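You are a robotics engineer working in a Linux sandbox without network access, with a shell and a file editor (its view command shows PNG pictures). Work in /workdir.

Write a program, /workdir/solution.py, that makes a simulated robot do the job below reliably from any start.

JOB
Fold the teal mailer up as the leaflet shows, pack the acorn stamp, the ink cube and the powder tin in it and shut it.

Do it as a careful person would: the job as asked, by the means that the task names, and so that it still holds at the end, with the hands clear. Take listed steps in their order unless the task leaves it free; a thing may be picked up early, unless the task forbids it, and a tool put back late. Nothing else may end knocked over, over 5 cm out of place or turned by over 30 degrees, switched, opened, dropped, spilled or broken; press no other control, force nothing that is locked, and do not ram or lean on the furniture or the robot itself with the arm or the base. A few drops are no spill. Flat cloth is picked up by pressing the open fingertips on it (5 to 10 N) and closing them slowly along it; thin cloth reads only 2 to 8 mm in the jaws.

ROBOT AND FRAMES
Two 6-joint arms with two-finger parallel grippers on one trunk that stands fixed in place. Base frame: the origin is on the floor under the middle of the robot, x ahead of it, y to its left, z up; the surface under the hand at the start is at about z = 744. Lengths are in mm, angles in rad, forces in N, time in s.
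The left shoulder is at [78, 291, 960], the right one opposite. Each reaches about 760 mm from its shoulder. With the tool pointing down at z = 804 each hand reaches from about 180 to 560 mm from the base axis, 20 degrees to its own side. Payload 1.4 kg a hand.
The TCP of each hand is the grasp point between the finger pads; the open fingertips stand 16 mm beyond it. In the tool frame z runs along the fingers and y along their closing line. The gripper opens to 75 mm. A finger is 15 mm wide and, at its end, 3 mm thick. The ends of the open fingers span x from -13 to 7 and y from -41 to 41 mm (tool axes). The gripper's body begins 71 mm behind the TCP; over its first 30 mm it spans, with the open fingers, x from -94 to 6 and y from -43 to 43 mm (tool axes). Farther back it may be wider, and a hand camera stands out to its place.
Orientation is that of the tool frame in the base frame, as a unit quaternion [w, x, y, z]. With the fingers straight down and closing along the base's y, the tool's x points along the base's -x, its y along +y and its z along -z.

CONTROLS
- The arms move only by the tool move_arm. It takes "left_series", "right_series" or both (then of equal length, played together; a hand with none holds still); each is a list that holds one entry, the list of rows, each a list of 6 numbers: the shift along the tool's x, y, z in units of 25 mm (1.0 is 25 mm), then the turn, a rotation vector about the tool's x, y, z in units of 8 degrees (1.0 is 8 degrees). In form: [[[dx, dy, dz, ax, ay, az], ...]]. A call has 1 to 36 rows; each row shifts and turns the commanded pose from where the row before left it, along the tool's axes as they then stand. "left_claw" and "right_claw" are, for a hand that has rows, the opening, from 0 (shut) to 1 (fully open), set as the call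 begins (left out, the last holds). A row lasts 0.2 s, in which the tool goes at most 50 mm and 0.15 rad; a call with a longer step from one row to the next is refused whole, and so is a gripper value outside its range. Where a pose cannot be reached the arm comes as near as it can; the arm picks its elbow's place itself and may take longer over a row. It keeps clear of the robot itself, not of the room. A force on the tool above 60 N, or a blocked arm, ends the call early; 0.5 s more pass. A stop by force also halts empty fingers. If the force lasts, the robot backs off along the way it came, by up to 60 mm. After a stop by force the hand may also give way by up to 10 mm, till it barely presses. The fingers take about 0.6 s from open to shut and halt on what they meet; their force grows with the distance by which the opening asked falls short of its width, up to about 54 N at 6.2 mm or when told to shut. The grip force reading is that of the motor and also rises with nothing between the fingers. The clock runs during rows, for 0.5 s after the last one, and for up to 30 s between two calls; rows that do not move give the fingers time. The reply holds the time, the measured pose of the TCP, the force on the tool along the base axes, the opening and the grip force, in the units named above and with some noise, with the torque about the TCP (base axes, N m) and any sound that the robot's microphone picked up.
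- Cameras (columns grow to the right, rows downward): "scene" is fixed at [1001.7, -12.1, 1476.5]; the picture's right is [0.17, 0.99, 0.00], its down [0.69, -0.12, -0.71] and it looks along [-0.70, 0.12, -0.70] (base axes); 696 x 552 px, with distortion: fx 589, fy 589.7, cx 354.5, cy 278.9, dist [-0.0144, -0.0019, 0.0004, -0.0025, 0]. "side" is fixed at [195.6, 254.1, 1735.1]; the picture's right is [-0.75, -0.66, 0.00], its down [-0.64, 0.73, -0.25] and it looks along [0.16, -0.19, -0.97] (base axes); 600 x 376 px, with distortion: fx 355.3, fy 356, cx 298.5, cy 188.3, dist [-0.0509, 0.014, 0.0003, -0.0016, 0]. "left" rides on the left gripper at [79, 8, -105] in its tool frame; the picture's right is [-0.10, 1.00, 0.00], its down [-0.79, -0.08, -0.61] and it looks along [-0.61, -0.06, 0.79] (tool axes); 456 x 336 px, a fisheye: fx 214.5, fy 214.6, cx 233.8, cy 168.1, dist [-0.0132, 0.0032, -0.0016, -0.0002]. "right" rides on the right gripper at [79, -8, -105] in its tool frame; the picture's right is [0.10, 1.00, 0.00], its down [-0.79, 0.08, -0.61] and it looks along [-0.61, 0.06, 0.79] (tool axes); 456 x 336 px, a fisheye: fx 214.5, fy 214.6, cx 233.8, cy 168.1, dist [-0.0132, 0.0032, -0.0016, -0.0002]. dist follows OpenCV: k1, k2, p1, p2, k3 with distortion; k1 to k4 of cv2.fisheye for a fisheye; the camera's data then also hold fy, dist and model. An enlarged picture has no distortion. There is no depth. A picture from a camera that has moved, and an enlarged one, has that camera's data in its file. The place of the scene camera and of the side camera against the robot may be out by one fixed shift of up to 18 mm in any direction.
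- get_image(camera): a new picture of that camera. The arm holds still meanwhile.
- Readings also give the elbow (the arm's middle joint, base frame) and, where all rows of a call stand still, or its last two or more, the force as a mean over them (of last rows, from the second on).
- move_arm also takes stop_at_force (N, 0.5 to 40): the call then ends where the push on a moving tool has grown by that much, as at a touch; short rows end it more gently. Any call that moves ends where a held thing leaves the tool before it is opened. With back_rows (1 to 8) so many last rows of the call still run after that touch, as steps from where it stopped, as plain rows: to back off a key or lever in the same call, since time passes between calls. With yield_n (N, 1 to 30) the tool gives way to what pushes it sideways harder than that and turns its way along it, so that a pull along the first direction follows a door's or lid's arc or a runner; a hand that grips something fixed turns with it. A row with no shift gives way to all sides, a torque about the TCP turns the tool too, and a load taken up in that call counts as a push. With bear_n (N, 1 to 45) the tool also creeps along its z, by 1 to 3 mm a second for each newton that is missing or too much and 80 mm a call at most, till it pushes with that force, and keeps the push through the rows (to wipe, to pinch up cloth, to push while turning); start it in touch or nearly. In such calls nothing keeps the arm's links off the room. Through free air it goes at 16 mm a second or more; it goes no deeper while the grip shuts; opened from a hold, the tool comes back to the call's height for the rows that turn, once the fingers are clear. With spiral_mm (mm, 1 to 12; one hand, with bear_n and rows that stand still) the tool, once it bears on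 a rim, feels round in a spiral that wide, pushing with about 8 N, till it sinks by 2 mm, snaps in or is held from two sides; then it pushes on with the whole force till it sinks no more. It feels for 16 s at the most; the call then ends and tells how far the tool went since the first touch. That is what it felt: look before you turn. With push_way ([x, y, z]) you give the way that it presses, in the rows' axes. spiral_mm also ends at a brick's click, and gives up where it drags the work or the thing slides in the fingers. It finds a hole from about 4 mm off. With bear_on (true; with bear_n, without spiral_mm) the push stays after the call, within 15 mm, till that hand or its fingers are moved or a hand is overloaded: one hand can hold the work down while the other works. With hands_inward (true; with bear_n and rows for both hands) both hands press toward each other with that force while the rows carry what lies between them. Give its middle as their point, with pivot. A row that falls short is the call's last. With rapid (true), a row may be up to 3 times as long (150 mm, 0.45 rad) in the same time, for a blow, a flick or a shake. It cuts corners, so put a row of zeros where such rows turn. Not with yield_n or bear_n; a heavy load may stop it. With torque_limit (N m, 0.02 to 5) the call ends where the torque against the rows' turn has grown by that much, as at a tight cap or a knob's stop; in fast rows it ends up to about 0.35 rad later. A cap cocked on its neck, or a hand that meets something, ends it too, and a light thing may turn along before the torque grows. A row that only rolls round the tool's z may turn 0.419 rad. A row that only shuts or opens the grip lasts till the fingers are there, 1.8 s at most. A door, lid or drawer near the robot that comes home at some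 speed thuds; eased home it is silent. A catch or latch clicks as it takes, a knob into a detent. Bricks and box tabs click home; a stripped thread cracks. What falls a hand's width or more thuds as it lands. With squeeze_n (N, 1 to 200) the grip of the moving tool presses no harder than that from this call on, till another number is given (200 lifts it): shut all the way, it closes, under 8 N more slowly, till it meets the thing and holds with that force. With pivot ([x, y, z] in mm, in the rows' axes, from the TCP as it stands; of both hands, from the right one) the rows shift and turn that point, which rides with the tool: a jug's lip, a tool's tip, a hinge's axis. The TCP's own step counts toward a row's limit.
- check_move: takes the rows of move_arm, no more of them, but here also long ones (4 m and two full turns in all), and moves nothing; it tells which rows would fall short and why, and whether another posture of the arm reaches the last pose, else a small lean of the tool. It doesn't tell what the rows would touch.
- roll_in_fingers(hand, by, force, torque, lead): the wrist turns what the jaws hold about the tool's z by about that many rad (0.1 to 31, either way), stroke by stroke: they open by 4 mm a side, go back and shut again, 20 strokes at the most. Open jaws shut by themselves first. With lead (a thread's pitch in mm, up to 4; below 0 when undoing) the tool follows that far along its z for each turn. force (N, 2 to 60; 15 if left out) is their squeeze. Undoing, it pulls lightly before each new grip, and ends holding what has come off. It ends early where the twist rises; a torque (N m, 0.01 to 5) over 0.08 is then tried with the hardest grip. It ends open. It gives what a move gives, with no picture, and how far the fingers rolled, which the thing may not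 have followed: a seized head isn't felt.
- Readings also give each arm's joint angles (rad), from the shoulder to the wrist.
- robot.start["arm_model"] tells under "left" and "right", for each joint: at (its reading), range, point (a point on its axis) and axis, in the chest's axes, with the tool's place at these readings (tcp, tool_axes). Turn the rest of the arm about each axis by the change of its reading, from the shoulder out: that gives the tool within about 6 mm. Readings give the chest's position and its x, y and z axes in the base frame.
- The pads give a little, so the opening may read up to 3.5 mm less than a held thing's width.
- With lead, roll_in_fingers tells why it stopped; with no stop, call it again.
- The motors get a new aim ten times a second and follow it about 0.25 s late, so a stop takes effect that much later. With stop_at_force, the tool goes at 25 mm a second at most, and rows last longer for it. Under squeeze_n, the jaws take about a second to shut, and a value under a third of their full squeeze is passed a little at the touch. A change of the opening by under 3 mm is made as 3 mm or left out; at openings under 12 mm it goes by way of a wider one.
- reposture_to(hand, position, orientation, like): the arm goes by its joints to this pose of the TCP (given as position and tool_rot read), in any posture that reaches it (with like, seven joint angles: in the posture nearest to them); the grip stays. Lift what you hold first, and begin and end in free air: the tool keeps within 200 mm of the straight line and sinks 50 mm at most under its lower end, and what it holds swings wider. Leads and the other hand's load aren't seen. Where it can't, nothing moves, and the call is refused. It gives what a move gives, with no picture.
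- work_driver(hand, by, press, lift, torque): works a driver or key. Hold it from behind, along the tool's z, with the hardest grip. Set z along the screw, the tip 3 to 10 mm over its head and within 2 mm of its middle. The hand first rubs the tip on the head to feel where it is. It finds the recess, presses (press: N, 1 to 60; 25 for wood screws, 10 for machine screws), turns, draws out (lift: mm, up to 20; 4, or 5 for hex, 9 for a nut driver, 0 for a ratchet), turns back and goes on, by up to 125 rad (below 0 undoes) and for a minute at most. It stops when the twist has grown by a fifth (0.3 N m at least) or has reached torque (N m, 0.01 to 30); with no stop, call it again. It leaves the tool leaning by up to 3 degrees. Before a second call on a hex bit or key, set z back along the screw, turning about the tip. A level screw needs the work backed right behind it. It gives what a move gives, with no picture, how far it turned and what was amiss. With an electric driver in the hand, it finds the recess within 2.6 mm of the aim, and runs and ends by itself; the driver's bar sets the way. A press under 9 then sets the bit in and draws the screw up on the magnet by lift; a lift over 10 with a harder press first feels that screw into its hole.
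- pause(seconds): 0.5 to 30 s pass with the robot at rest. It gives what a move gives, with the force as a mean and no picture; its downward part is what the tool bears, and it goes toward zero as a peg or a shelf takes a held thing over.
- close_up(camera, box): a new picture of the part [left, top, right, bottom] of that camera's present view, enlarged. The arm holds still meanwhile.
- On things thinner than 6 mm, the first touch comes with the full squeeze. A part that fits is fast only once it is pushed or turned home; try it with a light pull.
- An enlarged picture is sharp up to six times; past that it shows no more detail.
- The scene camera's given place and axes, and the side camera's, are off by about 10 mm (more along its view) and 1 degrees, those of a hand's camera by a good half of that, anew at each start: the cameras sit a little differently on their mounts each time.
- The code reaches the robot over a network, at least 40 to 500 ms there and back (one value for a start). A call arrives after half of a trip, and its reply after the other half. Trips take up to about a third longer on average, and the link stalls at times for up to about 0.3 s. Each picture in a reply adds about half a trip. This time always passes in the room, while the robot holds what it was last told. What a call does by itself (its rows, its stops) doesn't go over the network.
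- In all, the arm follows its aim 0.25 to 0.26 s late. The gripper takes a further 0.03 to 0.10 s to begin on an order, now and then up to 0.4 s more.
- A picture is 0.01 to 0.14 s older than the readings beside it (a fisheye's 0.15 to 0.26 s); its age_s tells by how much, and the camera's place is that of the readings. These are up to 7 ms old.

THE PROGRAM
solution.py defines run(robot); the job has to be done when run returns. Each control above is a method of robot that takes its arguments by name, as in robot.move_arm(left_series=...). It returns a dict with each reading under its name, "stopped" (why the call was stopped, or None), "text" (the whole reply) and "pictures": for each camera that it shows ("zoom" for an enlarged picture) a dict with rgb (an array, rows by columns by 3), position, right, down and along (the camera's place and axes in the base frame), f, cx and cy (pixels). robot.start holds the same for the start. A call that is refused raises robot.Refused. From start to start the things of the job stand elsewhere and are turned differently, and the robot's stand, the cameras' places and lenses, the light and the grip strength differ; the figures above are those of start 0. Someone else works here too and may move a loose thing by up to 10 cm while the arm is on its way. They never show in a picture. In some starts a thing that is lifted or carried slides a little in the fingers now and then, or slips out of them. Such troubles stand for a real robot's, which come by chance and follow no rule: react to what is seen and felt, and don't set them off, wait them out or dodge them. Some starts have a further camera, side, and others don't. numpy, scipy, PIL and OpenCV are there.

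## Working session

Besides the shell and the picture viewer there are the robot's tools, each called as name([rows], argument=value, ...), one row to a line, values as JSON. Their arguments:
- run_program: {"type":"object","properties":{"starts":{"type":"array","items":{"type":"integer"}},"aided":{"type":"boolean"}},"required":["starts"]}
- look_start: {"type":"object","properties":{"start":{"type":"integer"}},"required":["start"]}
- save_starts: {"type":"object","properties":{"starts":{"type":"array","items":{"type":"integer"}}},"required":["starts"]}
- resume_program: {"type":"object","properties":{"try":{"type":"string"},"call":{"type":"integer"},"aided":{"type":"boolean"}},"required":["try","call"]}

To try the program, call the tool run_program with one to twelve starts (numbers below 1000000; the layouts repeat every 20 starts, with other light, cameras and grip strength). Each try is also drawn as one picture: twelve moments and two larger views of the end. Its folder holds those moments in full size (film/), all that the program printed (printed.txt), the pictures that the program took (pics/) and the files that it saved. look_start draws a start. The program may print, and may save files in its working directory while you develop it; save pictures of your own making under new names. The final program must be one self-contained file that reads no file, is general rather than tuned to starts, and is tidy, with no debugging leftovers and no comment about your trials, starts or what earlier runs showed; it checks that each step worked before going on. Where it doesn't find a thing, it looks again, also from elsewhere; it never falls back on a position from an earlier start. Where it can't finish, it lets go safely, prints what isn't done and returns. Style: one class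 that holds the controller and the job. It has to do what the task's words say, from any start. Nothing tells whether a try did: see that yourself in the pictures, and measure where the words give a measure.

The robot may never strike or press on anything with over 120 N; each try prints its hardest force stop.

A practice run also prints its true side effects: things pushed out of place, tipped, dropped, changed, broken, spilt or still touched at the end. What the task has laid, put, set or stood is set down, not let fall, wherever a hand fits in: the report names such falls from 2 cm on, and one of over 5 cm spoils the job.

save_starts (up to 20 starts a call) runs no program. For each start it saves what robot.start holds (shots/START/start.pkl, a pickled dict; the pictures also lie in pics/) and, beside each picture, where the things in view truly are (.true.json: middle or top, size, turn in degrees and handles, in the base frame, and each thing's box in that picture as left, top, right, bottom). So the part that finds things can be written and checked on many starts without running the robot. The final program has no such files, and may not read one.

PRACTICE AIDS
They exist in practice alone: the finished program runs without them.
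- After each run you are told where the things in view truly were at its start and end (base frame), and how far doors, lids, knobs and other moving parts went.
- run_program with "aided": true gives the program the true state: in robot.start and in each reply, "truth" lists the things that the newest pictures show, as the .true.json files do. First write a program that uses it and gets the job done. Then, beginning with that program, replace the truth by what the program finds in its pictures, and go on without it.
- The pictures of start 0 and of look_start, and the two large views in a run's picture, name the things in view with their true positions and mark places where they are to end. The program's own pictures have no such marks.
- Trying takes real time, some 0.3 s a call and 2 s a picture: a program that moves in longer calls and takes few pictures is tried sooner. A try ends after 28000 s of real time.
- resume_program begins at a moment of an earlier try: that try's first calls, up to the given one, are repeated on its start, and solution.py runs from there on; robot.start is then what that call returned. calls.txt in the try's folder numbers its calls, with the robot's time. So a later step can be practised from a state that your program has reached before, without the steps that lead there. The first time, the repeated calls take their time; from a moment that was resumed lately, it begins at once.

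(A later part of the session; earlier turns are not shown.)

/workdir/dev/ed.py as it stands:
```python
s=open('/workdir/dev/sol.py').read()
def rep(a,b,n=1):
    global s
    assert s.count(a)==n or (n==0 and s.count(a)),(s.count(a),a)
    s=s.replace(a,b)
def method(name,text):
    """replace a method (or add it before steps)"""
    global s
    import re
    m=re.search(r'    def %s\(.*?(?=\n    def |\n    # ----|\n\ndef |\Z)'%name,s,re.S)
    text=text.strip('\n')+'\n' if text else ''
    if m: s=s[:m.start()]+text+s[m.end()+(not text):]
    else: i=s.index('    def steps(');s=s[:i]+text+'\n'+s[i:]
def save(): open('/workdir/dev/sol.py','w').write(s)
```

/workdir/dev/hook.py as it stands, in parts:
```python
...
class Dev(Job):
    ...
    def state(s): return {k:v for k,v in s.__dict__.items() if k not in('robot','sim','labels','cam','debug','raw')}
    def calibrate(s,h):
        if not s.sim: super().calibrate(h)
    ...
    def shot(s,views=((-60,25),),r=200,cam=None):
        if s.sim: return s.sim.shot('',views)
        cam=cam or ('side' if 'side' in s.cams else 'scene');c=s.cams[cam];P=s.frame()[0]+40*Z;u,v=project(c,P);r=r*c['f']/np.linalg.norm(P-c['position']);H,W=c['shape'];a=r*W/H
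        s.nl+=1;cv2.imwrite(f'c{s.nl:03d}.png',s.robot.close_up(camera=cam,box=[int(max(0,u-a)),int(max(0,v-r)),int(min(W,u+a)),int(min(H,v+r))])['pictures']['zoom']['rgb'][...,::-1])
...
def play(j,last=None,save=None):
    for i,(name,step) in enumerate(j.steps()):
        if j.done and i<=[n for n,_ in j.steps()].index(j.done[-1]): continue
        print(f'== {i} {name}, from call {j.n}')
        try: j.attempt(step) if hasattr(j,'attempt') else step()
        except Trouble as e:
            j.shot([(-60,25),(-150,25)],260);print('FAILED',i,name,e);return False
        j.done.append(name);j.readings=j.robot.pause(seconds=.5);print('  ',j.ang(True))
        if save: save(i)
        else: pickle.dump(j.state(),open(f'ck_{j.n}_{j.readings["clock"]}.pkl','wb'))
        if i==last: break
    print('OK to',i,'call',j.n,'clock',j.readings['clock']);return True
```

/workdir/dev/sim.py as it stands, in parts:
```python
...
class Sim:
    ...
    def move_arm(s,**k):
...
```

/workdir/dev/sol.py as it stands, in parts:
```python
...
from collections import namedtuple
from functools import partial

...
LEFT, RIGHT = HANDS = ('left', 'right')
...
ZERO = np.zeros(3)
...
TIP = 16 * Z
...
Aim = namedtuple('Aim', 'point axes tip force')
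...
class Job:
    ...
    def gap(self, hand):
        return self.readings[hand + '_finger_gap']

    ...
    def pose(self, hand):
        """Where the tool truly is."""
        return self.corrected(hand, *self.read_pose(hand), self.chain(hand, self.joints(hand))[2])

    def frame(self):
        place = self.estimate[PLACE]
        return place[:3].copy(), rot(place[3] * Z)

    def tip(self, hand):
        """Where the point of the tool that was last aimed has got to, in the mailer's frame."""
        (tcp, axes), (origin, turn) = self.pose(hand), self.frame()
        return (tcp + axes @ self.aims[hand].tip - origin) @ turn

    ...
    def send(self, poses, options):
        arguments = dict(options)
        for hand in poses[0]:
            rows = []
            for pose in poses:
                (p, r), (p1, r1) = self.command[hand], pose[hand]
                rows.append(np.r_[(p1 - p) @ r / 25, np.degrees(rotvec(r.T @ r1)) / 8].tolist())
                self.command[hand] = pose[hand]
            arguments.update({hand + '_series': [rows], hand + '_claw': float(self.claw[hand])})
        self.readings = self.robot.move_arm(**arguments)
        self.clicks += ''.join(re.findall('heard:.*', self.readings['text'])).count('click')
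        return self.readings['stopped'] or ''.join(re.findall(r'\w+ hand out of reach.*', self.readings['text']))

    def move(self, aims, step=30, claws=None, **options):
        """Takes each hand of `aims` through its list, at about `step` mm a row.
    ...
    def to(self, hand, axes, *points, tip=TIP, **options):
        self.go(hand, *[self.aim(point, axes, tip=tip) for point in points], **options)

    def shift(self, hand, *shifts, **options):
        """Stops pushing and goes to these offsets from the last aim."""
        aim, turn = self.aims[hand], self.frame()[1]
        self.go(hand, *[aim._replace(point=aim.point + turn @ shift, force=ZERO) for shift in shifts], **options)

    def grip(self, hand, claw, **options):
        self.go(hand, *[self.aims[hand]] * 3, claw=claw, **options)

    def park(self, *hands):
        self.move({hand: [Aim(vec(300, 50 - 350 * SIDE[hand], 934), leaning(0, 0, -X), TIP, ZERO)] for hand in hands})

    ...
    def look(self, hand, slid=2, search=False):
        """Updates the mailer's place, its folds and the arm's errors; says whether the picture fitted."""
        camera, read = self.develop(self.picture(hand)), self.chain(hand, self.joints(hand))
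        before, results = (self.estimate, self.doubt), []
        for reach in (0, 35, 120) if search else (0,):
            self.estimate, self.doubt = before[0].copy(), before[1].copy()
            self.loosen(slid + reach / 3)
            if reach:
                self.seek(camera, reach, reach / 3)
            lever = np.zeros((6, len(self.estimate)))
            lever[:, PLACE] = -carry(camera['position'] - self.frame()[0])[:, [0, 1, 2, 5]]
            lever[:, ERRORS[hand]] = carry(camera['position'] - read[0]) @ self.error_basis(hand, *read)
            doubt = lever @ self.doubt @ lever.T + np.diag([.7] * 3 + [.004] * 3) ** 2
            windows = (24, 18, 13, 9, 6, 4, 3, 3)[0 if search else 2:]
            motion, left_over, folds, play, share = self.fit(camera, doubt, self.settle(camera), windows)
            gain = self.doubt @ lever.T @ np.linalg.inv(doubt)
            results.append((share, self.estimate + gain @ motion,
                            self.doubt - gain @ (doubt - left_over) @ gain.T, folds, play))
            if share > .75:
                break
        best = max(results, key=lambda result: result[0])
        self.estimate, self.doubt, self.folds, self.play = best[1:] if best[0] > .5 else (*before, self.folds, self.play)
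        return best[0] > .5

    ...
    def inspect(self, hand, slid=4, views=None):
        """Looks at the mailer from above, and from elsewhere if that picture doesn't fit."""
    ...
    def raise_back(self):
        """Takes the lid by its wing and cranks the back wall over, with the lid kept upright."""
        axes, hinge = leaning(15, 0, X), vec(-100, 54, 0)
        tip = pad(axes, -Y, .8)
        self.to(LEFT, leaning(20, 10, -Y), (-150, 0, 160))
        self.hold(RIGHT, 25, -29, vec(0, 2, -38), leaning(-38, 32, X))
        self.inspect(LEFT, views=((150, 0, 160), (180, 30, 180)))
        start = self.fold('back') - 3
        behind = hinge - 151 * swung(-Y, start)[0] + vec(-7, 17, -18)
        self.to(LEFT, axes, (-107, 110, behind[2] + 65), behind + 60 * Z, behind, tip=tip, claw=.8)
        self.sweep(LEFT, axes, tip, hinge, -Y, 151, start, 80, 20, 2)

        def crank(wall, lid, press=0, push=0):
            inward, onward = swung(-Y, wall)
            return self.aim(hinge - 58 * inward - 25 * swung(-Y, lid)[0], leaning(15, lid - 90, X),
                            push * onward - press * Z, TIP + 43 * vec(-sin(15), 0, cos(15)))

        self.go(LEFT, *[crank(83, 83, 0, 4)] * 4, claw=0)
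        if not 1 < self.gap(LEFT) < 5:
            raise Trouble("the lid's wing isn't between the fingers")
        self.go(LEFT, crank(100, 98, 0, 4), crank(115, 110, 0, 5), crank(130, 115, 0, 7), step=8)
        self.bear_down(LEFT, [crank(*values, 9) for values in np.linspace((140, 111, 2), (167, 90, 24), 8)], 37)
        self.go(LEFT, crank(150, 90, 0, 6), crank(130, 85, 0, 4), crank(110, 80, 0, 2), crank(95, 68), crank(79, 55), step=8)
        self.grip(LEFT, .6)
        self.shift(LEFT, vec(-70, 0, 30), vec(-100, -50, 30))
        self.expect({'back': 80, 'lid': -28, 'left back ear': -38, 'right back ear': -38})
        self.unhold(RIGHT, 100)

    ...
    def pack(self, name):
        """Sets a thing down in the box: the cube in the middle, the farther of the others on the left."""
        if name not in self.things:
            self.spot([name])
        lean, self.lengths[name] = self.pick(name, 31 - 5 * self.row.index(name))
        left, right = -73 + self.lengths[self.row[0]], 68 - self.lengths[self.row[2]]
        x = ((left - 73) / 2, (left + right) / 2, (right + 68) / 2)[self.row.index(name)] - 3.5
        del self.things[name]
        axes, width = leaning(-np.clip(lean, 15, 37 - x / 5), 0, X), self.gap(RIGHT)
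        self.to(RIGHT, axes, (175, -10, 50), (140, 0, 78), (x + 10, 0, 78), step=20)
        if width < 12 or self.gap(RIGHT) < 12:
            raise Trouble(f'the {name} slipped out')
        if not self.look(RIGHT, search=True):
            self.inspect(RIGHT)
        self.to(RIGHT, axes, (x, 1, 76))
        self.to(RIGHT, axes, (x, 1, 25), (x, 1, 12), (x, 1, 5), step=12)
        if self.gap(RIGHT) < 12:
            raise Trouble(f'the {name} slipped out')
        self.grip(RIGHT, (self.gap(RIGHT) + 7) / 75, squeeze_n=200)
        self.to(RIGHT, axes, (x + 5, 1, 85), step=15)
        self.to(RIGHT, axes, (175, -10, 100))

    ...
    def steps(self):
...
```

```bash
cd /workdir/dev && python - <<'E'
from ed import *
rep("crank(95, 68), crank(79, 55)","crank(95, 72), crank(79, 64)")
rep("""        for reach in (0, 35, 120) if search else (0,):
""","""        for reach in (0, 35, 120):
""")
rep("[0 if search else 2:]","[0 if search or reach else 2:]")
rep("""            results.append((share, self.estimate + gain @ motion,
                            self.doubt - gain @ (doubt - left_over) @ gain.T, folds, play))
            if share > .75:
""","""            results.append((share - .25 * (reach and not search), self.estimate + gain @ motion,
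                            self.doubt - gain @ (doubt - left_over) @ gain.T, folds, play))
            if share > (.75 if search else .5):
""")
rep("""        self.to(RIGHT, axes, (x, 1, 25), (x, 1, 12), (x, 1, 5), step=12)
""","""        for z in (20, 12, 5):
            self.to(RIGHT, axes, (x, 1, z), step=12)
            if self.tip(RIGHT)[2] > z + 6:
                break
""")
method('let_go','''
    def let_go(self):
        """Eases the hands off whatever they touch, the harder pressing one last, and parks them."""
        for hand in sorted(HANDS, key=lambda hand: np.linalg.norm(self.aims[hand].force)):
            tcp, axes = self.pose(hand)
            self.aims[hand] = Aim(tcp + axes @ TIP, axes, TIP, ZERO)
            with suppress(Trouble):
                self.grip(hand, min(1, (self.gap(hand) + 10) / 75), step=12, squeeze_n=200)
                back = -70 * axes[:, 2] @ self.frame()[1] * (self.tip(hand)[2] < 170)
                self.shift(hand, back, back + max(0, 150 - self.tip(hand)[2] - back[2]) * Z)
            with suppress(Trouble):
                self.park(hand)
''')
method('attempt','''
    def attempt(self, step, tries=3):
        """Takes a step; after a mishap it lets go, looks at the mailer anew and tries again."""
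        for number in range(tries):
            try:
                if number and self.room is not None:
                    self.play = 15. * (self.play > 0)
                    self.inspect(LEFT, 15)
                    self.park(LEFT)
                return step()
            except Trouble:
                self.let_go()
                if number == tries - 1:
                    raise
''')
import ed
ed.s+='''
    def run(self):
        todo = dict(self.steps())
        try:
            for name, step in list(todo.items()):
                self.attempt(step)
                del todo[name]
        except Trouble as trouble:
            print(f'Stopped: {trouble}. Not done: {", ".join(todo)}.')
        self.let_go()


def run(robot):
    Job(robot).run()
'''
rep("from functools","from contextlib import suppress\nfrom functools")
rep("""        self.readings = self.robot.move_arm(**arguments)
""","""        try:
            self.readings = self.robot.move_arm(**arguments)
        except self.robot.Refused as refusal:
            return f'refused: {refusal}'
""")
rep("int(re.search(r'\\d+|$', stop).group() or 1)","int(re.search(r'[1-9]\\d*|$', stop).group() or 1)")
save()
h=open('hook.py').read()
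h=h.replace("    def calibrate(s,h):","""    def let_go(s):
        e=sys.exc_info()[1]
        if e: print('TROUBLE',s.n,e);s.troubles=getattr(s,'troubles',[])+[f'{len(s.done)}:{str(e)[:30]}'];s.shot([(-60,25),(-150,25)],260)
        super().let_go()
    def calibrate(s,h):""")
h=h.replace("j.shot([(-60,25),(-150,25)],260);print('FAILED',i,name,e);return False","print('FAILED',i,name,j.troubles);return False")
h=h.replace("print('OK to',i,'call',j.n,'clock',j.readings['clock']);return True","if last is None: j.let_go()\n    print('OK to',i,'call',j.n,'clock',j.readings['clock'],getattr(j,'troubles',''));return True")
open('hook.py','w').write(h)
E
grep -n "play = " sol.py | head; MU=.8 ./s | tail -4; cat exp.py
```

```text
210:        self.folds, self.play = np.zeros(len(PANELS)), np.zeros(len(PANELS))
607:        left_over, play = np.linalg.inv(sureness), 0 * self.play
636:        self.estimate, self.doubt, self.folds, self.play = best[1:] if best[0] > .5 else (*before, self.folds, self.play)
1413:                    self.play = 15. * (self.play > 0)
 1393 R 4 -45 57 e 4 -3 -4 F 0 0 13 g2 |  {Rpad+/l:5 Rpad-/l:8 floor/tf:5}
   fw=81 bw=92 l=90 tf=89 llw=87 lfe=90 lbe=90 low=90 lwt=82 liw=98 rlw=89 rfe=90 rbe=90 row=90 rwt=82 riw=98 X=382 Y=131 Z=737 yaw=-83 Ax=41 Az=12 Ix=-5 Iz=10 Px=-53 Pz=
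OK to 22 call 333 clock 568.3 
real 65
from hook import *
def run(robot): play(start(robot))
```

run_program(starts=[60,61,64,67,68,69], aided=true)

```text
start 60: the program ran to its end; ended at 857 s after 515 calls; force stops 0; side effects: none; picture: runs/071_start60/film.png
truly, at the start (base frame, mm): teal mailer middle [340.0, 232.0, 746.0], turned -64.0 degrees; acorn stamp middle [431.0, -208.0, 763.0], turned -124.0 degrees; teal mailer inside top [343.0, 234.0, 747.0], turned -64.0 degrees; ink cube middle [370.0, -162.0, 761.0], turned -138.0 degrees; powder tin middle [315.0, -108.0, 761.0], turned -120.0 degrees; teal mailer right outer wall middle [395.0, 120.0, 746.0], turned to -0.0 degrees (shut 90.0, open 0.0); teal mailer right front ear middle [317.0, 92.0, 746.0], turned to -0.0 degrees (shut 90.0, open 0.0); teal mailer right wall top middle [409.0, 91.0, 746.0], turned to 0.0 degrees (shut 90.0, open 0.0); teal mailer front wall middle [265.0, 196.0, 746.0], turned to 0.0 degrees (shut 90.0, open 0.0); teal mailer right back ear middle [464.0, 164.0, 746.0], turned to 0.0 degrees (shut 90.0, open 0.0); teal mailer back wall middle [414.0, 269.0, 746.0], turned to -0.0 degrees (shut 90.0, open 0.0); teal mailer right inner wall middle [423.0, 63.0, 746.0], turned to 0.0 degrees (shut 90.0, open 0.0); teal mailer right lid wing middle [534.0, 210.0, 746.0], turned to 0.0 degrees (shut 90.0, open 0.0); teal mailer lid middle [487.0, 305.0, 746.0], turned to -0.0 degrees (shut 90.0, open 0.0); teal mailer left outer wall middle [285.0, 345.0, 746.0], turned to -0.0 degrees (shut 90.0, open 0.0); teal mailer left front ear middle [215.0, 301.0, 746.0], turned to -0.0 degrees (shut 90.0, open 0.0)
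truly, at the end (base frame, mm): teal mailer middle [369.0, 127.0, 746.0], turned -83.0 degrees; acorn stamp middle [361.0, 177.0, 757.0], turned -84.0 degrees; teal mailer inside top [373.0, 128.0, 747.0], turned -83.0 degrees; ink cube middle [366.0, 129.0, 756.0], turned -84.0 degrees; powder tin middle [371.0, 81.0, 756.0], turned -58.0 degrees; teal mailer left wall top middle [358.0, 219.0, 804.0], turned to 85.0 degrees (shut 90.0, open 0.0); teal mailer left outer wall middle [358.0, 223.0, 775.0], turned to 89.5 degrees (shut 90.0, open 0.0); teal mailer left front ear middle [328.0, 216.0, 774.0], turned to 89.5 degrees (shut 90.0, open 0.0); teal mailer left inner wall middle [359.0, 215.0, 776.0], turned to 94.2 degrees (shut 90.0, open 0.0); teal mailer left lid wing middle [360.0, 212.0, 780.0], turned to 88.9 degrees (shut 90.0, open 0.0); stamp set parts board middle [373.0, -159.0, 748.0], turned -130.0 degrees; teal mailer left back ear middle [388.0, 223.0, 773.0], turned to 89.5 degrees (shut 90.0, open 0.0); teal mailer lid middle [369.0, 127.0, 801.0], turned to 91.3 degrees (shut 90.0, open 0.0); teal mailer front wall middle [315.0, 121.0, 775.0], turned to 89.1 degrees (shut 90.0, open 0.0); teal mailer tuck flap middle [318.0, 121.0, 774.0], turned to 88.3 degrees (shut 90.0, open 0.0); teal mailer back wall middle [422.0, 133.0, 775.0], turned to 91.2 degrees (shut 90.0, open 0.0)
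truly, parts that move: teal mailer right outer wall turns from 90 (shut) to 0 (open) degrees: -0 at the start, -0 to 90.4 on the way, 89.6 at the end; teal mailer right front ear turns from 90 (shut) to 0 (open) degrees: -0 at the start, -74.8 to 171.4 on the way, 89.5 at the end; teal mailer right wall top turns from 90 (shut) to 0 (open) degrees: 0 at the start, 0 to 147.7 on the way, 82.7 at the end; teal mailer front wall turns from 90 (shut) to 0 (open) degrees: 0 at the start, 0 to 160.3 on the way, 89.1 at the end; teal mailer right back ear turns from 90 (shut) to 0 (open) degrees: 0 at the start, -76.2 to 164.6 on the way, 89.5 at the end; teal mailer back wall turns from 90 (shut) to 0 (open) degrees: -0 at the start, -0 to 160.8 on the way, 91.2 at the end; teal mailer right inner wall turns from 90 (shut) to 0 (open) degrees: 0 at the start, -0.4 to 109.1 on the way, 96.5 at the end; teal mailer right lid wing turns from 90 (shut) to 0 (open) degrees: 0 at the start, -1.5 to 172 on the way, 103.3 at the end
 1406#515 R 418 -123 192 e 0 0 0 F -2 -3 0 g10 | 
OK to 22 call 515 clock 857.4 ["11:the inner wall isn't between t", "11:the inner wall isn't between t"]

start 61: the program ran to its end; ended at 687 s after 332 calls; force stops 0; side effects: none; picture: runs/071_start61/film.png
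truly, at the start (base frame, mm): teal mailer middle [273.0, 65.0, 748.0], turned -84.0 degrees; acorn stamp middle [418.0, -196.0, 765.0], turned 77.0 degrees; teal mailer inside top [277.0, 65.0, 750.0], turned -84.0 degrees; ink cube middle [488.0, -216.0, 764.0], turned 63.0 degrees; powder tin middle [555.0, -246.0, 763.0], turned 81.0 degrees; teal mailer front wall middle [191.0, 57.0, 748.0], turned to 0.0 degrees (shut 90.0, open 0.0); teal mailer right outer wall middle [285.0, -60.0, 748.0], turned to -0.0 degrees (shut 90.0, open 0.0); teal mailer back wall middle [356.0, 73.0, 748.0], turned to -0.0 degrees (shut 90.0, open 0.0); teal mailer right front ear middle [203.0, -59.0, 748.0], turned to -0.0 degrees (shut 90.0, open 0.0); teal mailer right back ear middle [366.0, -43.0, 748.0], turned to 0.0 degrees (shut 90.0, open 0.0); teal mailer right wall top middle [288.0, -92.0, 748.0], turned to 0.0 degrees (shut 90.0, open 0.0); teal mailer right inner wall middle [291.0, -123.0, 748.0], turned to 0.0 degrees (shut 90.0, open 0.0); teal mailer left outer wall middle [261.0, 189.0, 748.0], turned to -0.0 degrees (shut 90.0, open 0.0); teal mailer left front ear middle [181.0, 172.0, 748.0], turned to -0.0 degrees (shut 90.0, open 0.0); teal mailer lid middle [437.0, 81.0, 748.0], turned to -0.0 degrees (shut 90.0, open 0.0); teal mailer left back ear middle [343.0, 188.0, 748.0], turned to 0.0 degrees (shut 90.0, open 0.0)
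truly, at the end (base frame, mm): teal mailer middle [369.0, 122.0, 748.0], turned -85.0 degrees; acorn stamp middle [418.0, -196.0, 765.0], turned 77.0 degrees; teal mailer inside top [373.0, 122.0, 750.0], turned -85.0 degrees; ink cube middle [488.0, -216.0, 764.0], turned 63.0 degrees; powder tin middle [555.0, -246.0, 763.0], turned 81.0 degrees; teal mailer left wall top middle [360.0, 214.0, 807.0], turned to 83.1 degrees (shut 90.0, open 0.0); teal mailer left lid wing middle [444.0, 235.0, 851.0], turned to 1.2 degrees (shut 90.0, open 0.0); teal mailer left front ear middle [330.0, 211.0, 776.0], turned to 89.5 degrees (shut 90.0, open 0.0); teal mailer left outer wall middle [360.0, 217.0, 778.0], turned to 89.5 degrees (shut 90.0, open 0.0); teal mailer left inner wall middle [361.0, 210.0, 779.0], turned to 96.2 degrees (shut 90.0, open 0.0); teal mailer left back ear middle [391.0, 217.0, 777.0], turned to 89.5 degrees (shut 90.0, open 0.0); stamp set parts board middle [487.0, -219.0, 751.0], turned 71.0 degrees; teal mailer lid middle [454.0, 130.0, 850.0], turned to -31.7 degrees (shut 90.0, open 0.0); teal mailer front wall middle [315.0, 117.0, 777.0], turned to 90.5 degrees (shut 90.0, open 0.0); teal mailer tuck flap middle [497.0, 133.0, 915.0], turned to -0.0 degrees (shut 90.0, open 0.0); teal mailer right inner wall middle [386.0, -67.0, 749.0], turned to -0.3 degrees (shut 90.0, open 0.0)
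truly, parts that move: teal mailer front wall turns from 90 (shut) to 0 (open) degrees: 0 at the start, 0 to 160.5 on the way, 90.5 at the end; teal mailer right outer wall turns from 90 (shut) to 0 (open) degrees: -0 at the start, -0 to 3.5 on the way, 0.8 at the end; teal mailer back wall turns from 90 (shut) to 0 (open) degrees: -0 at the start, -0 to 160.7 on the way, 88 at the end; teal mailer right front ear turns from 90 (shut) to 0 (open) degrees: -0 at the start, -75.7 to 169.9 on the way, 89.2 at the end; teal mailer right back ear turns from 90 (shut) to 0 (open) degrees: 0 at the start, -75.8 to 160.3 on the way, 83.1 at the end; teal mailer right wall top turns from 90 (shut) to 0 (open) degrees: 0 at the start, -0.5 to 5 on the way, -0.4 at the end; teal mailer right inner wall turns from 90 (shut) to 0 (open) degrees: 0 at the start, -0.4 to 4.9 on the way, -0.3 at the end; teal mailer left outer wall turns from 90 (shut) to 0 (open) degrees: -0 at the start, -0 to 90.4 on the way, 89.5 at the end
 1406#332 L -274 -51 189 e 1 0 1 F -2 3 0 g10 | 
FAILED 11 raise the right side ["11:the inner wall isn't between t", "11:the inner wall isn't between t", "11:the side's edge doesn't come u"]

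start 64: the program ran to its end; ended at 362 s after 200 calls; force stops 1, the hardest at 66 N; side effects: none; picture: runs/071_start64/film.png
truly, at the start (base frame, mm): teal mailer middle [251.0, 174.0, 749.0], turned -63.0 degrees; acorn stamp middle [490.0, -180.0, 766.0], turned -143.0 degrees; teal mailer inside top [255.0, 176.0, 750.0], turned -63.0 degrees; ink cube middle [449.0, -119.0, 764.0], turned -157.0 degrees; powder tin middle [418.0, -51.0, 765.0], turned -139.0 degrees; teal mailer right inner wall middle [338.0, 6.0, 749.0], turned to 0.0 degrees (shut 90.0, open 0.0); stamp set parts board middle [453.0, -117.0, 752.0], turned -149.0 degrees; teal mailer right wall top middle [323.0, 34.0, 749.0], turned to 0.0 degrees (shut 90.0, open 0.0); teal mailer right outer wall middle [308.0, 63.0, 749.0], turned to -0.0 degrees (shut 90.0, open 0.0); teal mailer right back ear middle [377.0, 108.0, 749.0], turned to 0.0 degrees (shut 90.0, open 0.0); teal mailer back wall middle [325.0, 212.0, 749.0], turned to -0.0 degrees (shut 90.0, open 0.0); teal mailer right front ear middle [232.0, 34.0, 749.0], turned to -0.0 degrees (shut 90.0, open 0.0); teal mailer front wall middle [178.0, 136.0, 749.0], turned to 0.0 degrees (shut 90.0, open 0.0); teal mailer right lid wing middle [446.0, 156.0, 749.0], turned to 0.0 degrees (shut 90.0, open 0.0); teal mailer lid middle [397.0, 249.0, 749.0], turned to -0.0 degrees (shut 90.0, open 0.0); teal mailer left back ear middle [271.0, 315.0, 749.0], turned to 0.0 degrees (shut 90.0, open 0.0)
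truly, at the end (base frame, mm): teal mailer middle [279.0, 189.0, 749.0], turned -62.0 degrees; acorn stamp middle [490.0, -180.0, 766.0], turned -143.0 degrees; teal mailer inside top [283.0, 191.0, 750.0], turned -62.0 degrees; ink cube middle [449.0, -119.0, 764.0], turned -157.0 degrees; powder tin middle [418.0, -51.0, 765.0], turned -139.0 degrees; teal mailer left back ear middle [296.0, 330.0, 749.0], turned to 0.1 degrees (shut 90.0, open 0.0); teal mailer left lid wing middle [375.0, 360.0, 749.0], turned to 0.0 degrees (shut 90.0, open 0.0); teal mailer left inner wall middle [190.0, 355.0, 749.0], turned to 0.1 degrees (shut 90.0, open 0.0); teal mailer left wall top middle [205.0, 327.0, 749.0], turned to 0.0 degrees (shut 90.0, open 0.0); teal mailer left outer wall middle [220.0, 299.0, 749.0], turned to 0.0 degrees (shut 90.0, open 0.0); teal mailer back wall middle [352.0, 228.0, 749.0], turned to 0.0 degrees (shut 90.0, open 0.0); teal mailer lid middle [424.0, 266.0, 749.0], turned to 0.5 degrees (shut 90.0, open 0.0); teal mailer left front ear middle [152.0, 253.0, 749.0], turned to 0.5 degrees (shut 90.0, open 0.0); teal mailer tuck flap middle [493.0, 303.0, 750.0], turned to 0.0 degrees (shut 90.0, open 0.0); stamp set parts board middle [453.0, -117.0, 752.0], turned -149.0 degrees; teal mailer front wall middle [206.0, 150.0, 749.0], turned to -0.2 degrees (shut 90.0, open 0.0)
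truly, parts that move: teal mailer right inner wall turns from 90 (shut) to 0 (open) degrees: 0 at the start, -0.1 to 0 on the way, -0.1 at the end; teal mailer right wall top turns from 90 (shut) to 0 (open) degrees: 0 at the start, 0 to 0.2 on the way, 0 at the end; teal mailer right outer wall turns from 90 (shut) to 0 (open) degrees: -0 at the start, -0.1 to 1.7 on the way, 0.3 at the end; teal mailer right back ear turns from 90 (shut) to 0 (open) degrees: 0 at the start, 0 to 1 on the way, 0.6 at the end; teal mailer back wall turns from 90 (shut) to 0 (open) degrees: -0 at the start, -0.1 to 13.9 on the way, 0 at the end; teal mailer right front ear turns from 90 (shut) to 0 (open) degrees: -0 at the start, -0 to 0.2 on the way, 0.1 at the end; teal mailer front wall turns from 90 (shut) to 0 (open) degrees: 0 at the start, -0.2 to 6.6 on the way, -0.2 at the end; teal mailer right lid wing turns from 90 (shut) to 0 (open) degrees: 0 at the start, 0 to 0.4 on the way, 0.4 at the end
 1406#200 R 442 -204 192 e -1 -2 4 F 1 3 -1 g10 | 
FAILED 2 raise the front wall ["2:the front wall isn't between t", '2:stopped in row 6 (left hand): ', "2:the front edge doesn't come up"]

start 67: the program ran to its end; ended at 778 s after 496 calls; force stops 0; side effects: none; picture: runs/071_start67/film.png
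truly, at the start (base frame, mm): teal mailer middle [297.0, 283.0, 734.0], turned -55.0 degrees; acorn stamp middle [312.0, -212.0, 750.0], turned -160.0 degrees; teal mailer inside top [301.0, 285.0, 736.0], turned -55.0 degrees; ink cube middle [289.0, -139.0, 750.0], turned -174.0 degrees; powder tin middle [278.0, -63.0, 750.0], turned -156.0 degrees; stamp set parts board middle [294.0, -138.0, 736.0], turned -166.0 degrees; teal mailer back wall middle [366.0, 330.0, 734.0], turned to -0.0 degrees (shut 90.0, open 0.0); teal mailer right back ear middle [431.0, 234.0, 734.0], turned to 0.0 degrees (shut 90.0, open 0.0); teal mailer right outer wall middle [369.0, 180.0, 734.0], turned to -0.0 degrees (shut 90.0, open 0.0); teal mailer right wall top middle [387.0, 154.0, 734.0], turned to 0.0 degrees (shut 90.0, open 0.0); teal mailer front wall middle [229.0, 236.0, 734.0], turned to 0.0 degrees (shut 90.0, open 0.0); teal mailer right front ear middle [296.0, 141.0, 734.0], turned to -0.0 degrees (shut 90.0, open 0.0); teal mailer lid middle [432.0, 377.0, 734.0], turned to -0.0 degrees (shut 90.0, open 0.0); teal mailer right lid wing middle [493.0, 290.0, 734.0], turned to 0.0 degrees (shut 90.0, open 0.0); teal mailer right inner wall middle [405.0, 127.0, 734.0], turned to 0.0 degrees (shut 90.0, open 0.0); teal mailer left back ear middle [298.0, 425.0, 734.0], turned to 0.0 degrees (shut 90.0, open 0.0)
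truly, at the end (base frame, mm): teal mailer middle [385.0, 120.0, 734.0], turned -86.0 degrees; acorn stamp middle [388.0, 75.0, 746.0], turned -85.0 degrees; ink cube middle [380.0, 131.0, 745.0], turned -175.0 degrees; powder tin middle [381.0, 172.0, 745.0], turned -146.0 degrees; teal mailer left wall top middle [379.0, 213.0, 793.0], turned to 82.1 degrees (shut 90.0, open 0.0); stamp set parts board middle [294.0, -137.0, 736.0], turned -166.0 degrees; teal mailer left front ear middle [348.0, 210.0, 762.0], turned to 89.5 degrees (shut 90.0, open 0.0); teal mailer left outer wall middle [378.0, 216.0, 763.0], turned to 89.6 degrees (shut 90.0, open 0.0); teal mailer left inner wall middle [379.0, 209.0, 765.0], turned to 97.1 degrees (shut 90.0, open 0.0); teal mailer left lid wing middle [380.0, 205.0, 769.0], turned to 89.0 degrees (shut 90.0, open 0.0); teal mailer left back ear middle [408.0, 215.0, 761.0], turned to 89.5 degrees (shut 90.0, open 0.0); teal mailer lid middle [386.0, 120.0, 790.0], turned to 91.4 degrees (shut 90.0, open 0.0); teal mailer front wall middle [331.0, 116.0, 763.0], turned to 89.3 degrees (shut 90.0, open 0.0); teal mailer tuck flap middle [334.0, 116.0, 762.0], turned to 88.2 degrees (shut 90.0, open 0.0); teal mailer back wall middle [439.0, 124.0, 763.0], turned to 91.1 degrees (shut 90.0, open 0.0); teal mailer right wall top middle [392.0, 28.0, 792.0], turned to 84.5 degrees (shut 90.0, open 0.0)
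truly, parts that move: teal mailer back wall turns from 90 (shut) to 0 (open) degrees: -0 at the start, -0.1 to 160.6 on the way, 91.1 at the end; teal mailer right back ear turns from 90 (shut) to 0 (open) degrees: 0 at the start, -75.7 to 164.4 on the way, 89.5 at the end; teal mailer right outer wall turns from 90 (shut) to 0 (open) degrees: -0 at the start, -0 to 90.4 on the way, 89.5 at the end; teal mailer right wall top turns from 90 (shut) to 0 (open) degrees: 0 at the start, 0 to 115.1 on the way, 84.5 at the end; teal mailer front wall turns from 90 (shut) to 0 (open) degrees: 0 at the start, 0 to 159.9 on the way, 89.3 at the end; teal mailer right front ear turns from 90 (shut) to 0 (open) degrees: -0 at the start, -73.8 to 171.4 on the way, 89.5 at the end; teal mailer lid turns from 90 (shut) to 0 (open) degrees: -0 at the start, -60.8 to 91.4 on the way, 91.4 at the end; teal mailer right lid wing turns from 90 (shut) to 0 (open) degrees: 0 at the start, 0 to 172 on the way, 103.3 at the end
 1406#496 R 406 -115 197 e 0 -1 0 F 0 -1 -1 g10 | 
OK to 22 call 496 clock 777.8

start 68: the program ran to its end; ended at 733 s after 366 calls; force stops 0; side effects: none; picture: runs/071_start68/film.png
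truly, at the start (base frame, mm): teal mailer middle [457.0, 217.0, 748.0], turned -88.0 degrees; acorn stamp middle [484.0, -133.0, 764.0], turned -102.0 degrees; teal mailer inside top [461.0, 217.0, 749.0], turned -88.0 degrees; ink cube middle [417.0, -115.0, 764.0], turned -116.0 degrees; powder tin middle [354.0, -86.0, 764.0], turned -98.0 degrees; stamp set parts board middle [418.0, -111.0, 750.0], turned -108.0 degrees; teal mailer front wall middle [374.0, 214.0, 748.0], turned to 0.0 degrees (shut 90.0, open 0.0); teal mailer left front ear middle [372.0, 330.0, 748.0], turned to -0.0 degrees (shut 90.0, open 0.0); teal mailer right front ear middle [378.0, 98.0, 748.0], turned to -0.0 degrees (shut 90.0, open 0.0); teal mailer right inner wall middle [462.0, 28.0, 748.0], turned to 0.0 degrees (shut 90.0, open 0.0); teal mailer right wall top middle [461.0, 59.0, 748.0], turned to 0.0 degrees (shut 90.0, open 0.0); teal mailer left outer wall middle [453.0, 342.0, 748.0], turned to -0.0 degrees (shut 90.0, open 0.0); teal mailer right outer wall middle [460.0, 92.0, 748.0], turned to -0.0 degrees (shut 90.0, open 0.0); teal mailer left wall top middle [452.0, 374.0, 748.0], turned to 0.0 degrees (shut 90.0, open 0.0); teal mailer back wall middle [540.0, 219.0, 748.0], turned to -0.0 degrees (shut 90.0, open 0.0); teal mailer left inner wall middle [451.0, 406.0, 748.0], turned to 0.0 degrees (shut 90.0, open 0.0)
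truly, at the end (base frame, mm): teal mailer middle [380.0, 229.0, 748.0], turned -77.0 degrees; acorn stamp middle [484.0, -133.0, 764.0], turned -102.0 degrees; teal mailer inside top [384.0, 230.0, 749.0], turned -77.0 degrees; ink cube middle [417.0, -115.0, 764.0], turned -116.0 degrees; powder tin middle [354.0, -86.0, 764.0], turned -98.0 degrees; teal mailer left wall top middle [359.0, 319.0, 806.0], turned to 82.6 degrees (shut 90.0, open 0.0); teal mailer left lid wing middle [436.0, 350.0, 852.0], turned to 4.4 degrees (shut 90.0, open 0.0); teal mailer left front ear middle [329.0, 312.0, 776.0], turned to 89.5 degrees (shut 90.0, open 0.0); teal mailer left outer wall middle [358.0, 322.0, 777.0], turned to 89.5 degrees (shut 90.0, open 0.0); teal mailer left inner wall middle [360.0, 315.0, 778.0], turned to 96.6 degrees (shut 90.0, open 0.0); teal mailer left back ear middle [390.0, 326.0, 776.0], turned to 89.5 degrees (shut 90.0, open 0.0); teal mailer lid middle [461.0, 247.0, 850.0], turned to -30.0 degrees (shut 90.0, open 0.0); teal mailer tuck flap middle [501.0, 256.0, 916.0], turned to -0.0 degrees (shut 90.0, open 0.0); teal mailer front wall middle [326.0, 216.0, 776.0], turned to 88.2 degrees (shut 90.0, open 0.0); teal mailer back wall middle [433.0, 241.0, 777.0], turned to 88.4 degrees (shut 90.0, open 0.0); stamp set parts board middle [418.0, -111.0, 750.0], turned -108.0 degrees
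truly, parts that move: teal mailer front wall turns from 90 (shut) to 0 (open) degrees: 0 at the start, 0 to 160.7 on the way, 88.2 at the end; teal mailer left front ear turns from 90 (shut) to 0 (open) degrees: -0 at the start, -76.1 to 169.3 on the way, 89.5 at the end; teal mailer right front ear turns from 90 (shut) to 0 (open) degrees: -0 at the start, -76.1 to 170.3 on the way, 89.2 at the end; teal mailer right inner wall turns from 90 (shut) to 0 (open) degrees: 0 at the start, -1.7 to 13.1 on the way, 1.3 at the end; teal mailer right wall top turns from 90 (shut) to 0 (open) degrees: 0 at the start, -0.2 to 49.7 on the way, 16.6 at the end; teal mailer left outer wall turns from 90 (shut) to 0 (open) degrees: -0 at the start, -0 to 90.4 on the way, 89.5 at the end; teal mailer right outer wall turns from 90 (shut) to 0 (open) degrees: -0 at the start, -0 to 6 on the way, 0.7 at the end; teal mailer left wall top turns from 90 (shut) to 0 (open) degrees: 0 at the start, 0 to 140.6 on the way, 82.6 at the end
 1406#366 L -187 -53 192 e 0 0 2 F 1 -4 -2 g10 | 
FAILED 11 raise the right side ["11:the side's edge doesn't come u", "11:the side's edge doesn't come u", "11:the side's edge doesn't come u"]

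start 69: the program ran to its end; ended at 555 s after 325 calls; force stops 2, the hardest at 85 N; side effects: none; picture: runs/071_start69/film.png
truly, at the start (base frame, mm): teal mailer middle [414.0, 271.0, 741.0], turned -37.0 degrees; acorn stamp middle [613.0, -116.0, 757.0], turned -112.0 degrees; teal mailer inside top [417.0, 274.0, 742.0], turned -37.0 degrees; ink cube middle [541.0, -82.0, 756.0], turned -126.0 degrees; powder tin middle [474.0, -39.0, 756.0], turned -108.0 degrees; teal mailer front wall middle [365.0, 205.0, 741.0], turned to 0.0 degrees (shut 90.0, open 0.0); teal mailer left front ear middle [273.0, 275.0, 741.0], turned to -0.0 degrees (shut 90.0, open 0.0); teal mailer right front ear middle [459.0, 136.0, 741.0], turned to -0.0 degrees (shut 90.0, open 0.0); teal mailer left outer wall middle [314.0, 346.0, 741.0], turned to -0.0 degrees (shut 90.0, open 0.0); teal mailer left wall top middle [288.0, 366.0, 741.0], turned to 0.0 degrees (shut 90.0, open 0.0); teal mailer left inner wall middle [263.0, 385.0, 741.0], turned to 0.0 degrees (shut 90.0, open 0.0); teal mailer right outer wall middle [515.0, 196.0, 741.0], turned to -0.0 degrees (shut 90.0, open 0.0); teal mailer back wall middle [464.0, 338.0, 741.0], turned to -0.0 degrees (shut 90.0, open 0.0); teal mailer right wall top middle [540.0, 177.0, 741.0], turned to 0.0 degrees (shut 90.0, open 0.0); teal mailer left back ear middle [370.0, 406.0, 741.0], turned to 0.0 degrees (shut 90.0, open 0.0); teal mailer right inner wall middle [566.0, 158.0, 741.0], turned to 0.0 degrees (shut 90.0, open 0.0)
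truly, at the end (base frame, mm): teal mailer middle [400.0, 36.0, 754.0], turned -73.0 degrees; acorn stamp middle [625.0, -121.0, 757.0], turned -108.0 degrees; teal mailer inside top [404.0, 37.0, 755.0], turned -73.0 degrees; ink cube middle [550.0, -91.0, 756.0], turned -122.0 degrees; powder tin middle [482.0, -56.0, 756.0], turned -105.0 degrees; teal mailer right inner wall middle [456.0, -144.0, 776.0], turned to -0.2 degrees (shut 90.0, open 0.0); teal mailer left inner wall middle [360.0, 165.0, 804.0], turned to 59.8 degrees (shut 90.0, open 0.0); teal mailer left lid wing middle [450.0, 175.0, 842.0], turned to 11.4 degrees (shut 90.0, open 0.0); teal mailer left wall top middle [357.0, 175.0, 775.0], turned to 22.5 degrees (shut 90.0, open 0.0); teal mailer right wall top middle [447.0, -113.0, 773.0], turned to -0.3 degrees (shut 90.0, open 0.0); teal mailer right front ear middle [396.0, -59.0, 795.0], turned to 86.4 degrees (shut 90.0, open 0.0); teal mailer right outer wall middle [437.0, -83.0, 769.0], turned to -1.8 degrees (shut 90.0, open 0.0); teal mailer left outer wall middle [365.0, 150.0, 757.0], turned to 40.7 degrees (shut 90.0, open 0.0); teal mailer left back ear middle [404.0, 140.0, 771.0], turned to 82.7 degrees (shut 90.0, open 0.0); teal mailer left front ear middle [341.0, 119.0, 770.0], turned to 86.2 degrees (shut 90.0, open 0.0); teal mailer right back ear middle [460.0, -40.0, 796.0], turned to 84.9 degrees (shut 90.0, open 0.0)
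truly, parts that move: teal mailer front wall turns from 90 (shut) to 0 (open) degrees: 0 at the start, -0.1 to 160.2 on the way, 86.5 at the end; teal mailer left front ear turns from 90 (shut) to 0 (open) degrees: -0 at the start, -74.2 to 169.6 on the way, 86.2 at the end; teal mailer right front ear turns from 90 (shut) to 0 (open) degrees: -0 at the start, -74.2 to 168.8 on the way, 86.4 at the end; teal mailer left outer wall turns from 90 (shut) to 0 (open) degrees: -0 at the start, -0 to 93.5 on the way, 40.7 at the end; teal mailer left wall top turns from 90 (shut) to 0 (open) degrees: 0 at the start, -13.9 to 157 on the way, 22.5 at the end; teal mailer left inner wall turns from 90 (shut) to 0 (open) degrees: 0 at the start, 0 to 124.5 on the way, 59.8 at the end; teal mailer right outer wall turns from 90 (shut) to 0 (open) degrees: -0 at the start, -1.8 to 0.6 on the way, -1.8 at the end; teal mailer back wall turns from 90 (shut) to 0 (open) degrees: -0 at the start, -0 to 161.2 on the way, 82.5 at the end
 1406#325 R 426 -81 196 e 1 0 0 F 0 -2 0 g30 | 
FAILED 10 roll the left side ['10:stopped in row 1 (left hand): ', '10:stopped in row 1 (left hand): ', "10:the tabs didn't click"]
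```

```bash
cd /workdir/dev; cp sol.py sol_71.py; for s in 61 68; do sed -n '/^== 11 /,$p' ../runs/071_start$s/out.txt | head -24 | cut -c1-120; done; sed -n '/^== 11 /,$p' ../runs/071_start67/out.txt | sed -n 8,18p | cut -c1-120
```

```text
== 11 raise the right side, from call 241
 1038#242 R 25 4 4 e -1 3 -2 F -2 1 3 g0 | 
 1038#243 R 33 -4 78 e 7 -5 -13 F 1 0 0 g0 | 
 1039#244 R 235 -12 88 e 5 -6 -2 F -2 3 -1 g0 | 
 1040#245 L -27 0 92 e -2 0 2 F -1 -2 0 g0 | 
 1040 look37 L 0.89  d 1 -1 0 0 tip -2 -1 0
 1040#247 L -25 1 19 e 0 1 1 F 0 0 1 g0 | 
 1040#248 L -34 -12 -4 e -9 -12 -10 F 1 -2 29 g0 | 
 846#249 R 227 -14 44 e 9 -8 0 F 2 -4 0 g52 | 
 847 look38 R 0.77  d -3 1 0 0 tip 1 5 0 rbe=87(83)
 848#251 R 239 -16 7 e 10 -10 0 F -1 1 2 g52 | 
 849#252 R 217 -17 -1 e -1 -11 0 F 6 -3 4 g53 | 
 854#253 R 216 -17 13 e 1 -11 -3 F 5 -1 -1 g53 | row=3 rwt=3 riw=3
 854#254 R 199 -23 45 e 9 -17 -7 F 9 -3 -2 g52 | row=0 rwt=0 riw=0
 858#255 R 214 -32 50 e 9 -7 -3 F -1 2 0 g52 | 
 1048#256 R 237 -14 13 e 11 -8 -1 F -1 0 1 g44 | 
 1049#257 R 180 -13 33 e 4 -7 -3 F 0 0 -2 g44 | 
 1056#258 R 181 -16 36 e 9 -8 -5 F 0 -1 -1 g0 | 
TROUBLE 258 the inner wall isn't between the fingers
 1402#260 R 190 -22 34 e 9 -6 -2 F 1 -2 0 g10 | 
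 1404#261 R 210 -33 150 e 3 -3 -3 F 0 -1 -2 g10 | l=-28
 1406#262 R 422 -123 201 e 0 -4 14 F 0 -3 -2 g10 | 
 1402#263 L -27 3 4 e 7 11 8 F -3 0 14 g10 | 
 1404#264 L -73 -16 141 e -2 -1 0 F 0 -1 -2 g10 | 
== 11 raise the right side, from call 243
 1038#244 R 24 3 8 e -1 1 2 F 5 -3 1 g0 | 
 1038#245 R 24 3 89 e -1 0 -2 F 5 -4 0 g0 | 
 1039#246 R 229 -6 89 e -1 0 -1 F 2 -2 0 g0 | 
 1040#247 L -26 -1 90 e -1 -1 0 F 0 -3 0 g0 | 
 1040 look39 L 0.84  d 0 0 0 0 tip 0 1 0 rbe=90(86)
 1040#249 L -25 -2 20 e 0 -2 3 F 0 1 1 g0 | 
 1040#250 L -29 -11 -2 e -4 -11 -7 F -1 -1 33 g0 | 
 846#251 R 218 -4 45 e 0 2 1 F 4 -6 0 g52 | 
 847 look40 R 0.82  d 0 0 0 0 tip 0 1 0 rbe=90(86)
 848#253 R 230 -5 8 e 1 1 1 F -1 1 0 g52 | 
 849#254 R 213 -6 -1 e -5 0 0 F 4 5 2 g53 | 
 854#255 R 211 -5 16 e -4 1 -1 F 7 0 0 g53 | riw=4 rwt=5 row=3
 854#256 R 169 0 48 e -20 6 -4 F 1 -3 1 g52 | rwt=0 row=1 X=383 Y=225 yaw=-80
 858#257 R 177 2 71 e 0 0 -1 F -5 8 0 g52 | 
 846#258 R 218 -5 42 e 0 1 -2 F -3 5 -1 g52 | riw=0
 847 look41 R 0.84  d 2 2 0 1 tip 1 -7 0
 848#260 R 229 -5 8 e 0 1 1 F -2 4 0 g52 | 
 849#261 R 213 -7 -1 e -5 -1 0 F 8 -4 0 g53 | 
 854#262 R 211 -7 15 e -4 -1 -1 F 7 -1 -2 g53 | riw=4 rwt=5 row=4
 854#263 R 181 -4 48 e -9 2 -4 F 7 -6 0 g53 | riw=13 rwt=47
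 858#264 R 192 -3 65 e 1 0 -2 F -2 2 0 g52 | riw=0 rwt=19 row=0
 846#265 R 219 -5 45 e 1 1 1 F -2 2 1 g52 | 
 847 look42 R 0.55  d 1 1 0 0 tip 1 -1 0 rt=0(19)
 1040#255 L -32 -9 -4 e -7 -9 -10 F -2 2 33 g0 | 
 846#256 R 218 -8 44 e 0 -2 0 F 3 -4 1 g52 | 
 847 look46 R 0.81  d -1 0 0 0 tip 0 1 0
 848#258 R 229 -7 7 e 0 -1 0 F -1 1 0 g52 | 
 849#259 R 216 -8 0 e -2 -2 1 F 6 4 4 g53 | 
 854#260 R 214 -8 16 e -1 -2 -1 F 7 1 -1 g53 | row=3 rwt=5 riw=4
 854#261 R 172 -1 49 e -18 5 -3 F 3 -5 0 g52 | row=0 rwt=1 X=395 Y=145
 858#262 R 180 2 72 e 0 1 1 F -2 3 0 g52 | 
 846#263 R 218 -5 43 e 0 1 -1 F -2 6 -2 g52 | riw=0
 847 look47 R 0.83  d 3 -1 0 1 tip -1 -6 0
 848#265 R 229 -6 8 e 0 0 1 F -2 2 -1 g52 | 
```

```bash
cd /workdir/dev && grep -B1 -A2 STOP ../runs/071_start61/out.txt | cut -c1-260; grep -h STOP ../runs/071_*/out.txt | cut -c1-100
```

```text
 1097#232 L -89 -1 7 e 3 4 -1 F 1 4 -4 g15 | lwt=72 liw=100
  STOP 233 stopped in row 1 (left hand): the held thing left the tool; the commanded pose is now the measured one
 1093#234 L -92 -5 30 e 1 0 0 F 0 2 -1 g13 | liw=104
 1094#235 L -92 -5 30 e 0 0 0 F -1 -1 0 g9 | lwt=70 liw=110
  STOP 484 stopped in row 2 (left hand): the held thing left the tool; the commanded pose is now the
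  STOP 233 stopped in row 1 (left hand): the held thing left the tool; the commanded pose is now the
  STOP 78 left hand out of reach, approached as far as the arm can: row 1 (row 1: the arm would meet
  STOP 79 left hand out of reach, approached as far as the arm can: row 1 (row 1: the arm would meet
  STOP 82 left hand out of reach, approached as far as the arm can: row 1 (row 1: the arm would meet
  STOP 83 left hand out of reach, approached as far as the arm can: row 1 (row 1: the arm would meet
  STOP 87 left hand out of reach, approached as far as the arm can: row 2 (row 2: the arm would meet
  STOP 88 left hand out of reach, approached as far as the arm can: row 1 (row 1: the arm would meet
  STOP 89 left hand out of reach, approached as far as the arm can: row 1 (row 1: the arm would meet
  STOP 90 left hand out of reach, approached as far as the arm can: row 1 (row 1: the arm would meet
  STOP 95 left hand out of reach, approached as far as the arm can: row 6 (row 6: the arm would meet
  STOP 96 left hand out of reach, approached as far as the arm can: row 1 (row 1: the arm would meet
  STOP 97 left hand out of reach, approached as far as the arm can: row 3 (row 3: the arm would meet
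  STOP 125 left hand out of reach, approached as far as the arm can: row 1 (row 1: the arm would mee
  STOP 126 left hand out of reach, approached as far as the arm can: row 1 (row 1: the arm would mee
  STOP 134 left hand out of reach, approached as far as the arm can: row 6 (row 6: the arm would mee
  STOP 135 left hand out of reach, approached as far as the arm can: row 3 (row 3: the arm would mee
  STOP 136 left hand out of reach, approached as far as the arm can: row 1 (row 1: the arm would mee
  STOP 138 stopped in row 6 (left hand): the force on the tool passed its limit at 66 N (the reading
  STOP 141 left hand out of reach, approached as far as the arm can: row 2 (row 2: the arm would mee
  STOP 142 left hand out of reach, approached as far as the arm can: row 1 (row 1: the arm would mee
  STOP 143 stopped in row 1 (left hand): the arm was blocked (arm near the robot's body); the comman
  STOP 144 left hand out of reach, approached as far as the arm can: row 2 (row 2: the arm would mee
  STOP 145 left hand out of reach, approached as far as the arm can: row 1 (row 1: the arm would mee
  STOP 146 left hand out of reach, approached as far as the arm can: row 1 (row 1: the arm would mee
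  STOP 147 left hand out of reach, approached as far as the arm can: row 1 (row 1: the arm would mee
  STOP 148 left hand out of reach, approached as far as the arm can: row 1 (row 1: the arm would mee
  STOP 152 left hand out of reach, approached as far as the arm can: row 14 (row 14: the arm would m
  STOP 167 left hand out of reach, approached as far as the arm can: row 1 (row 1: the arm would mee
  STOP 168 left hand out of reach, approached as far as the arm can: row 1 (row 1: the arm would mee
  STOP 171 left hand out of reach, approached as far as the arm can: row 1 (row 1: the arm would mee
  STOP 172 left hand out of reach, approached as far as the arm can: row 1 (row 1: the arm would mee
  STOP 173 left hand out of reach, approached as far as the arm can: row 1 (row 1: the arm would mee
  STOP 187 left hand out of reach, approached as far as the arm can: row 1 (row 1: the arm would mee
  STOP 188 left hand out of reach, approached as far as the arm can: row 1 (row 1: the arm would mee
  STOP 260 stopped in row 1 (left hand): the force on the tool passed its limit at 85 N (the reading
  STOP 278 stopped in row 1 (left hand): the force on the tool passed its limit at 72 N (the reading
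```

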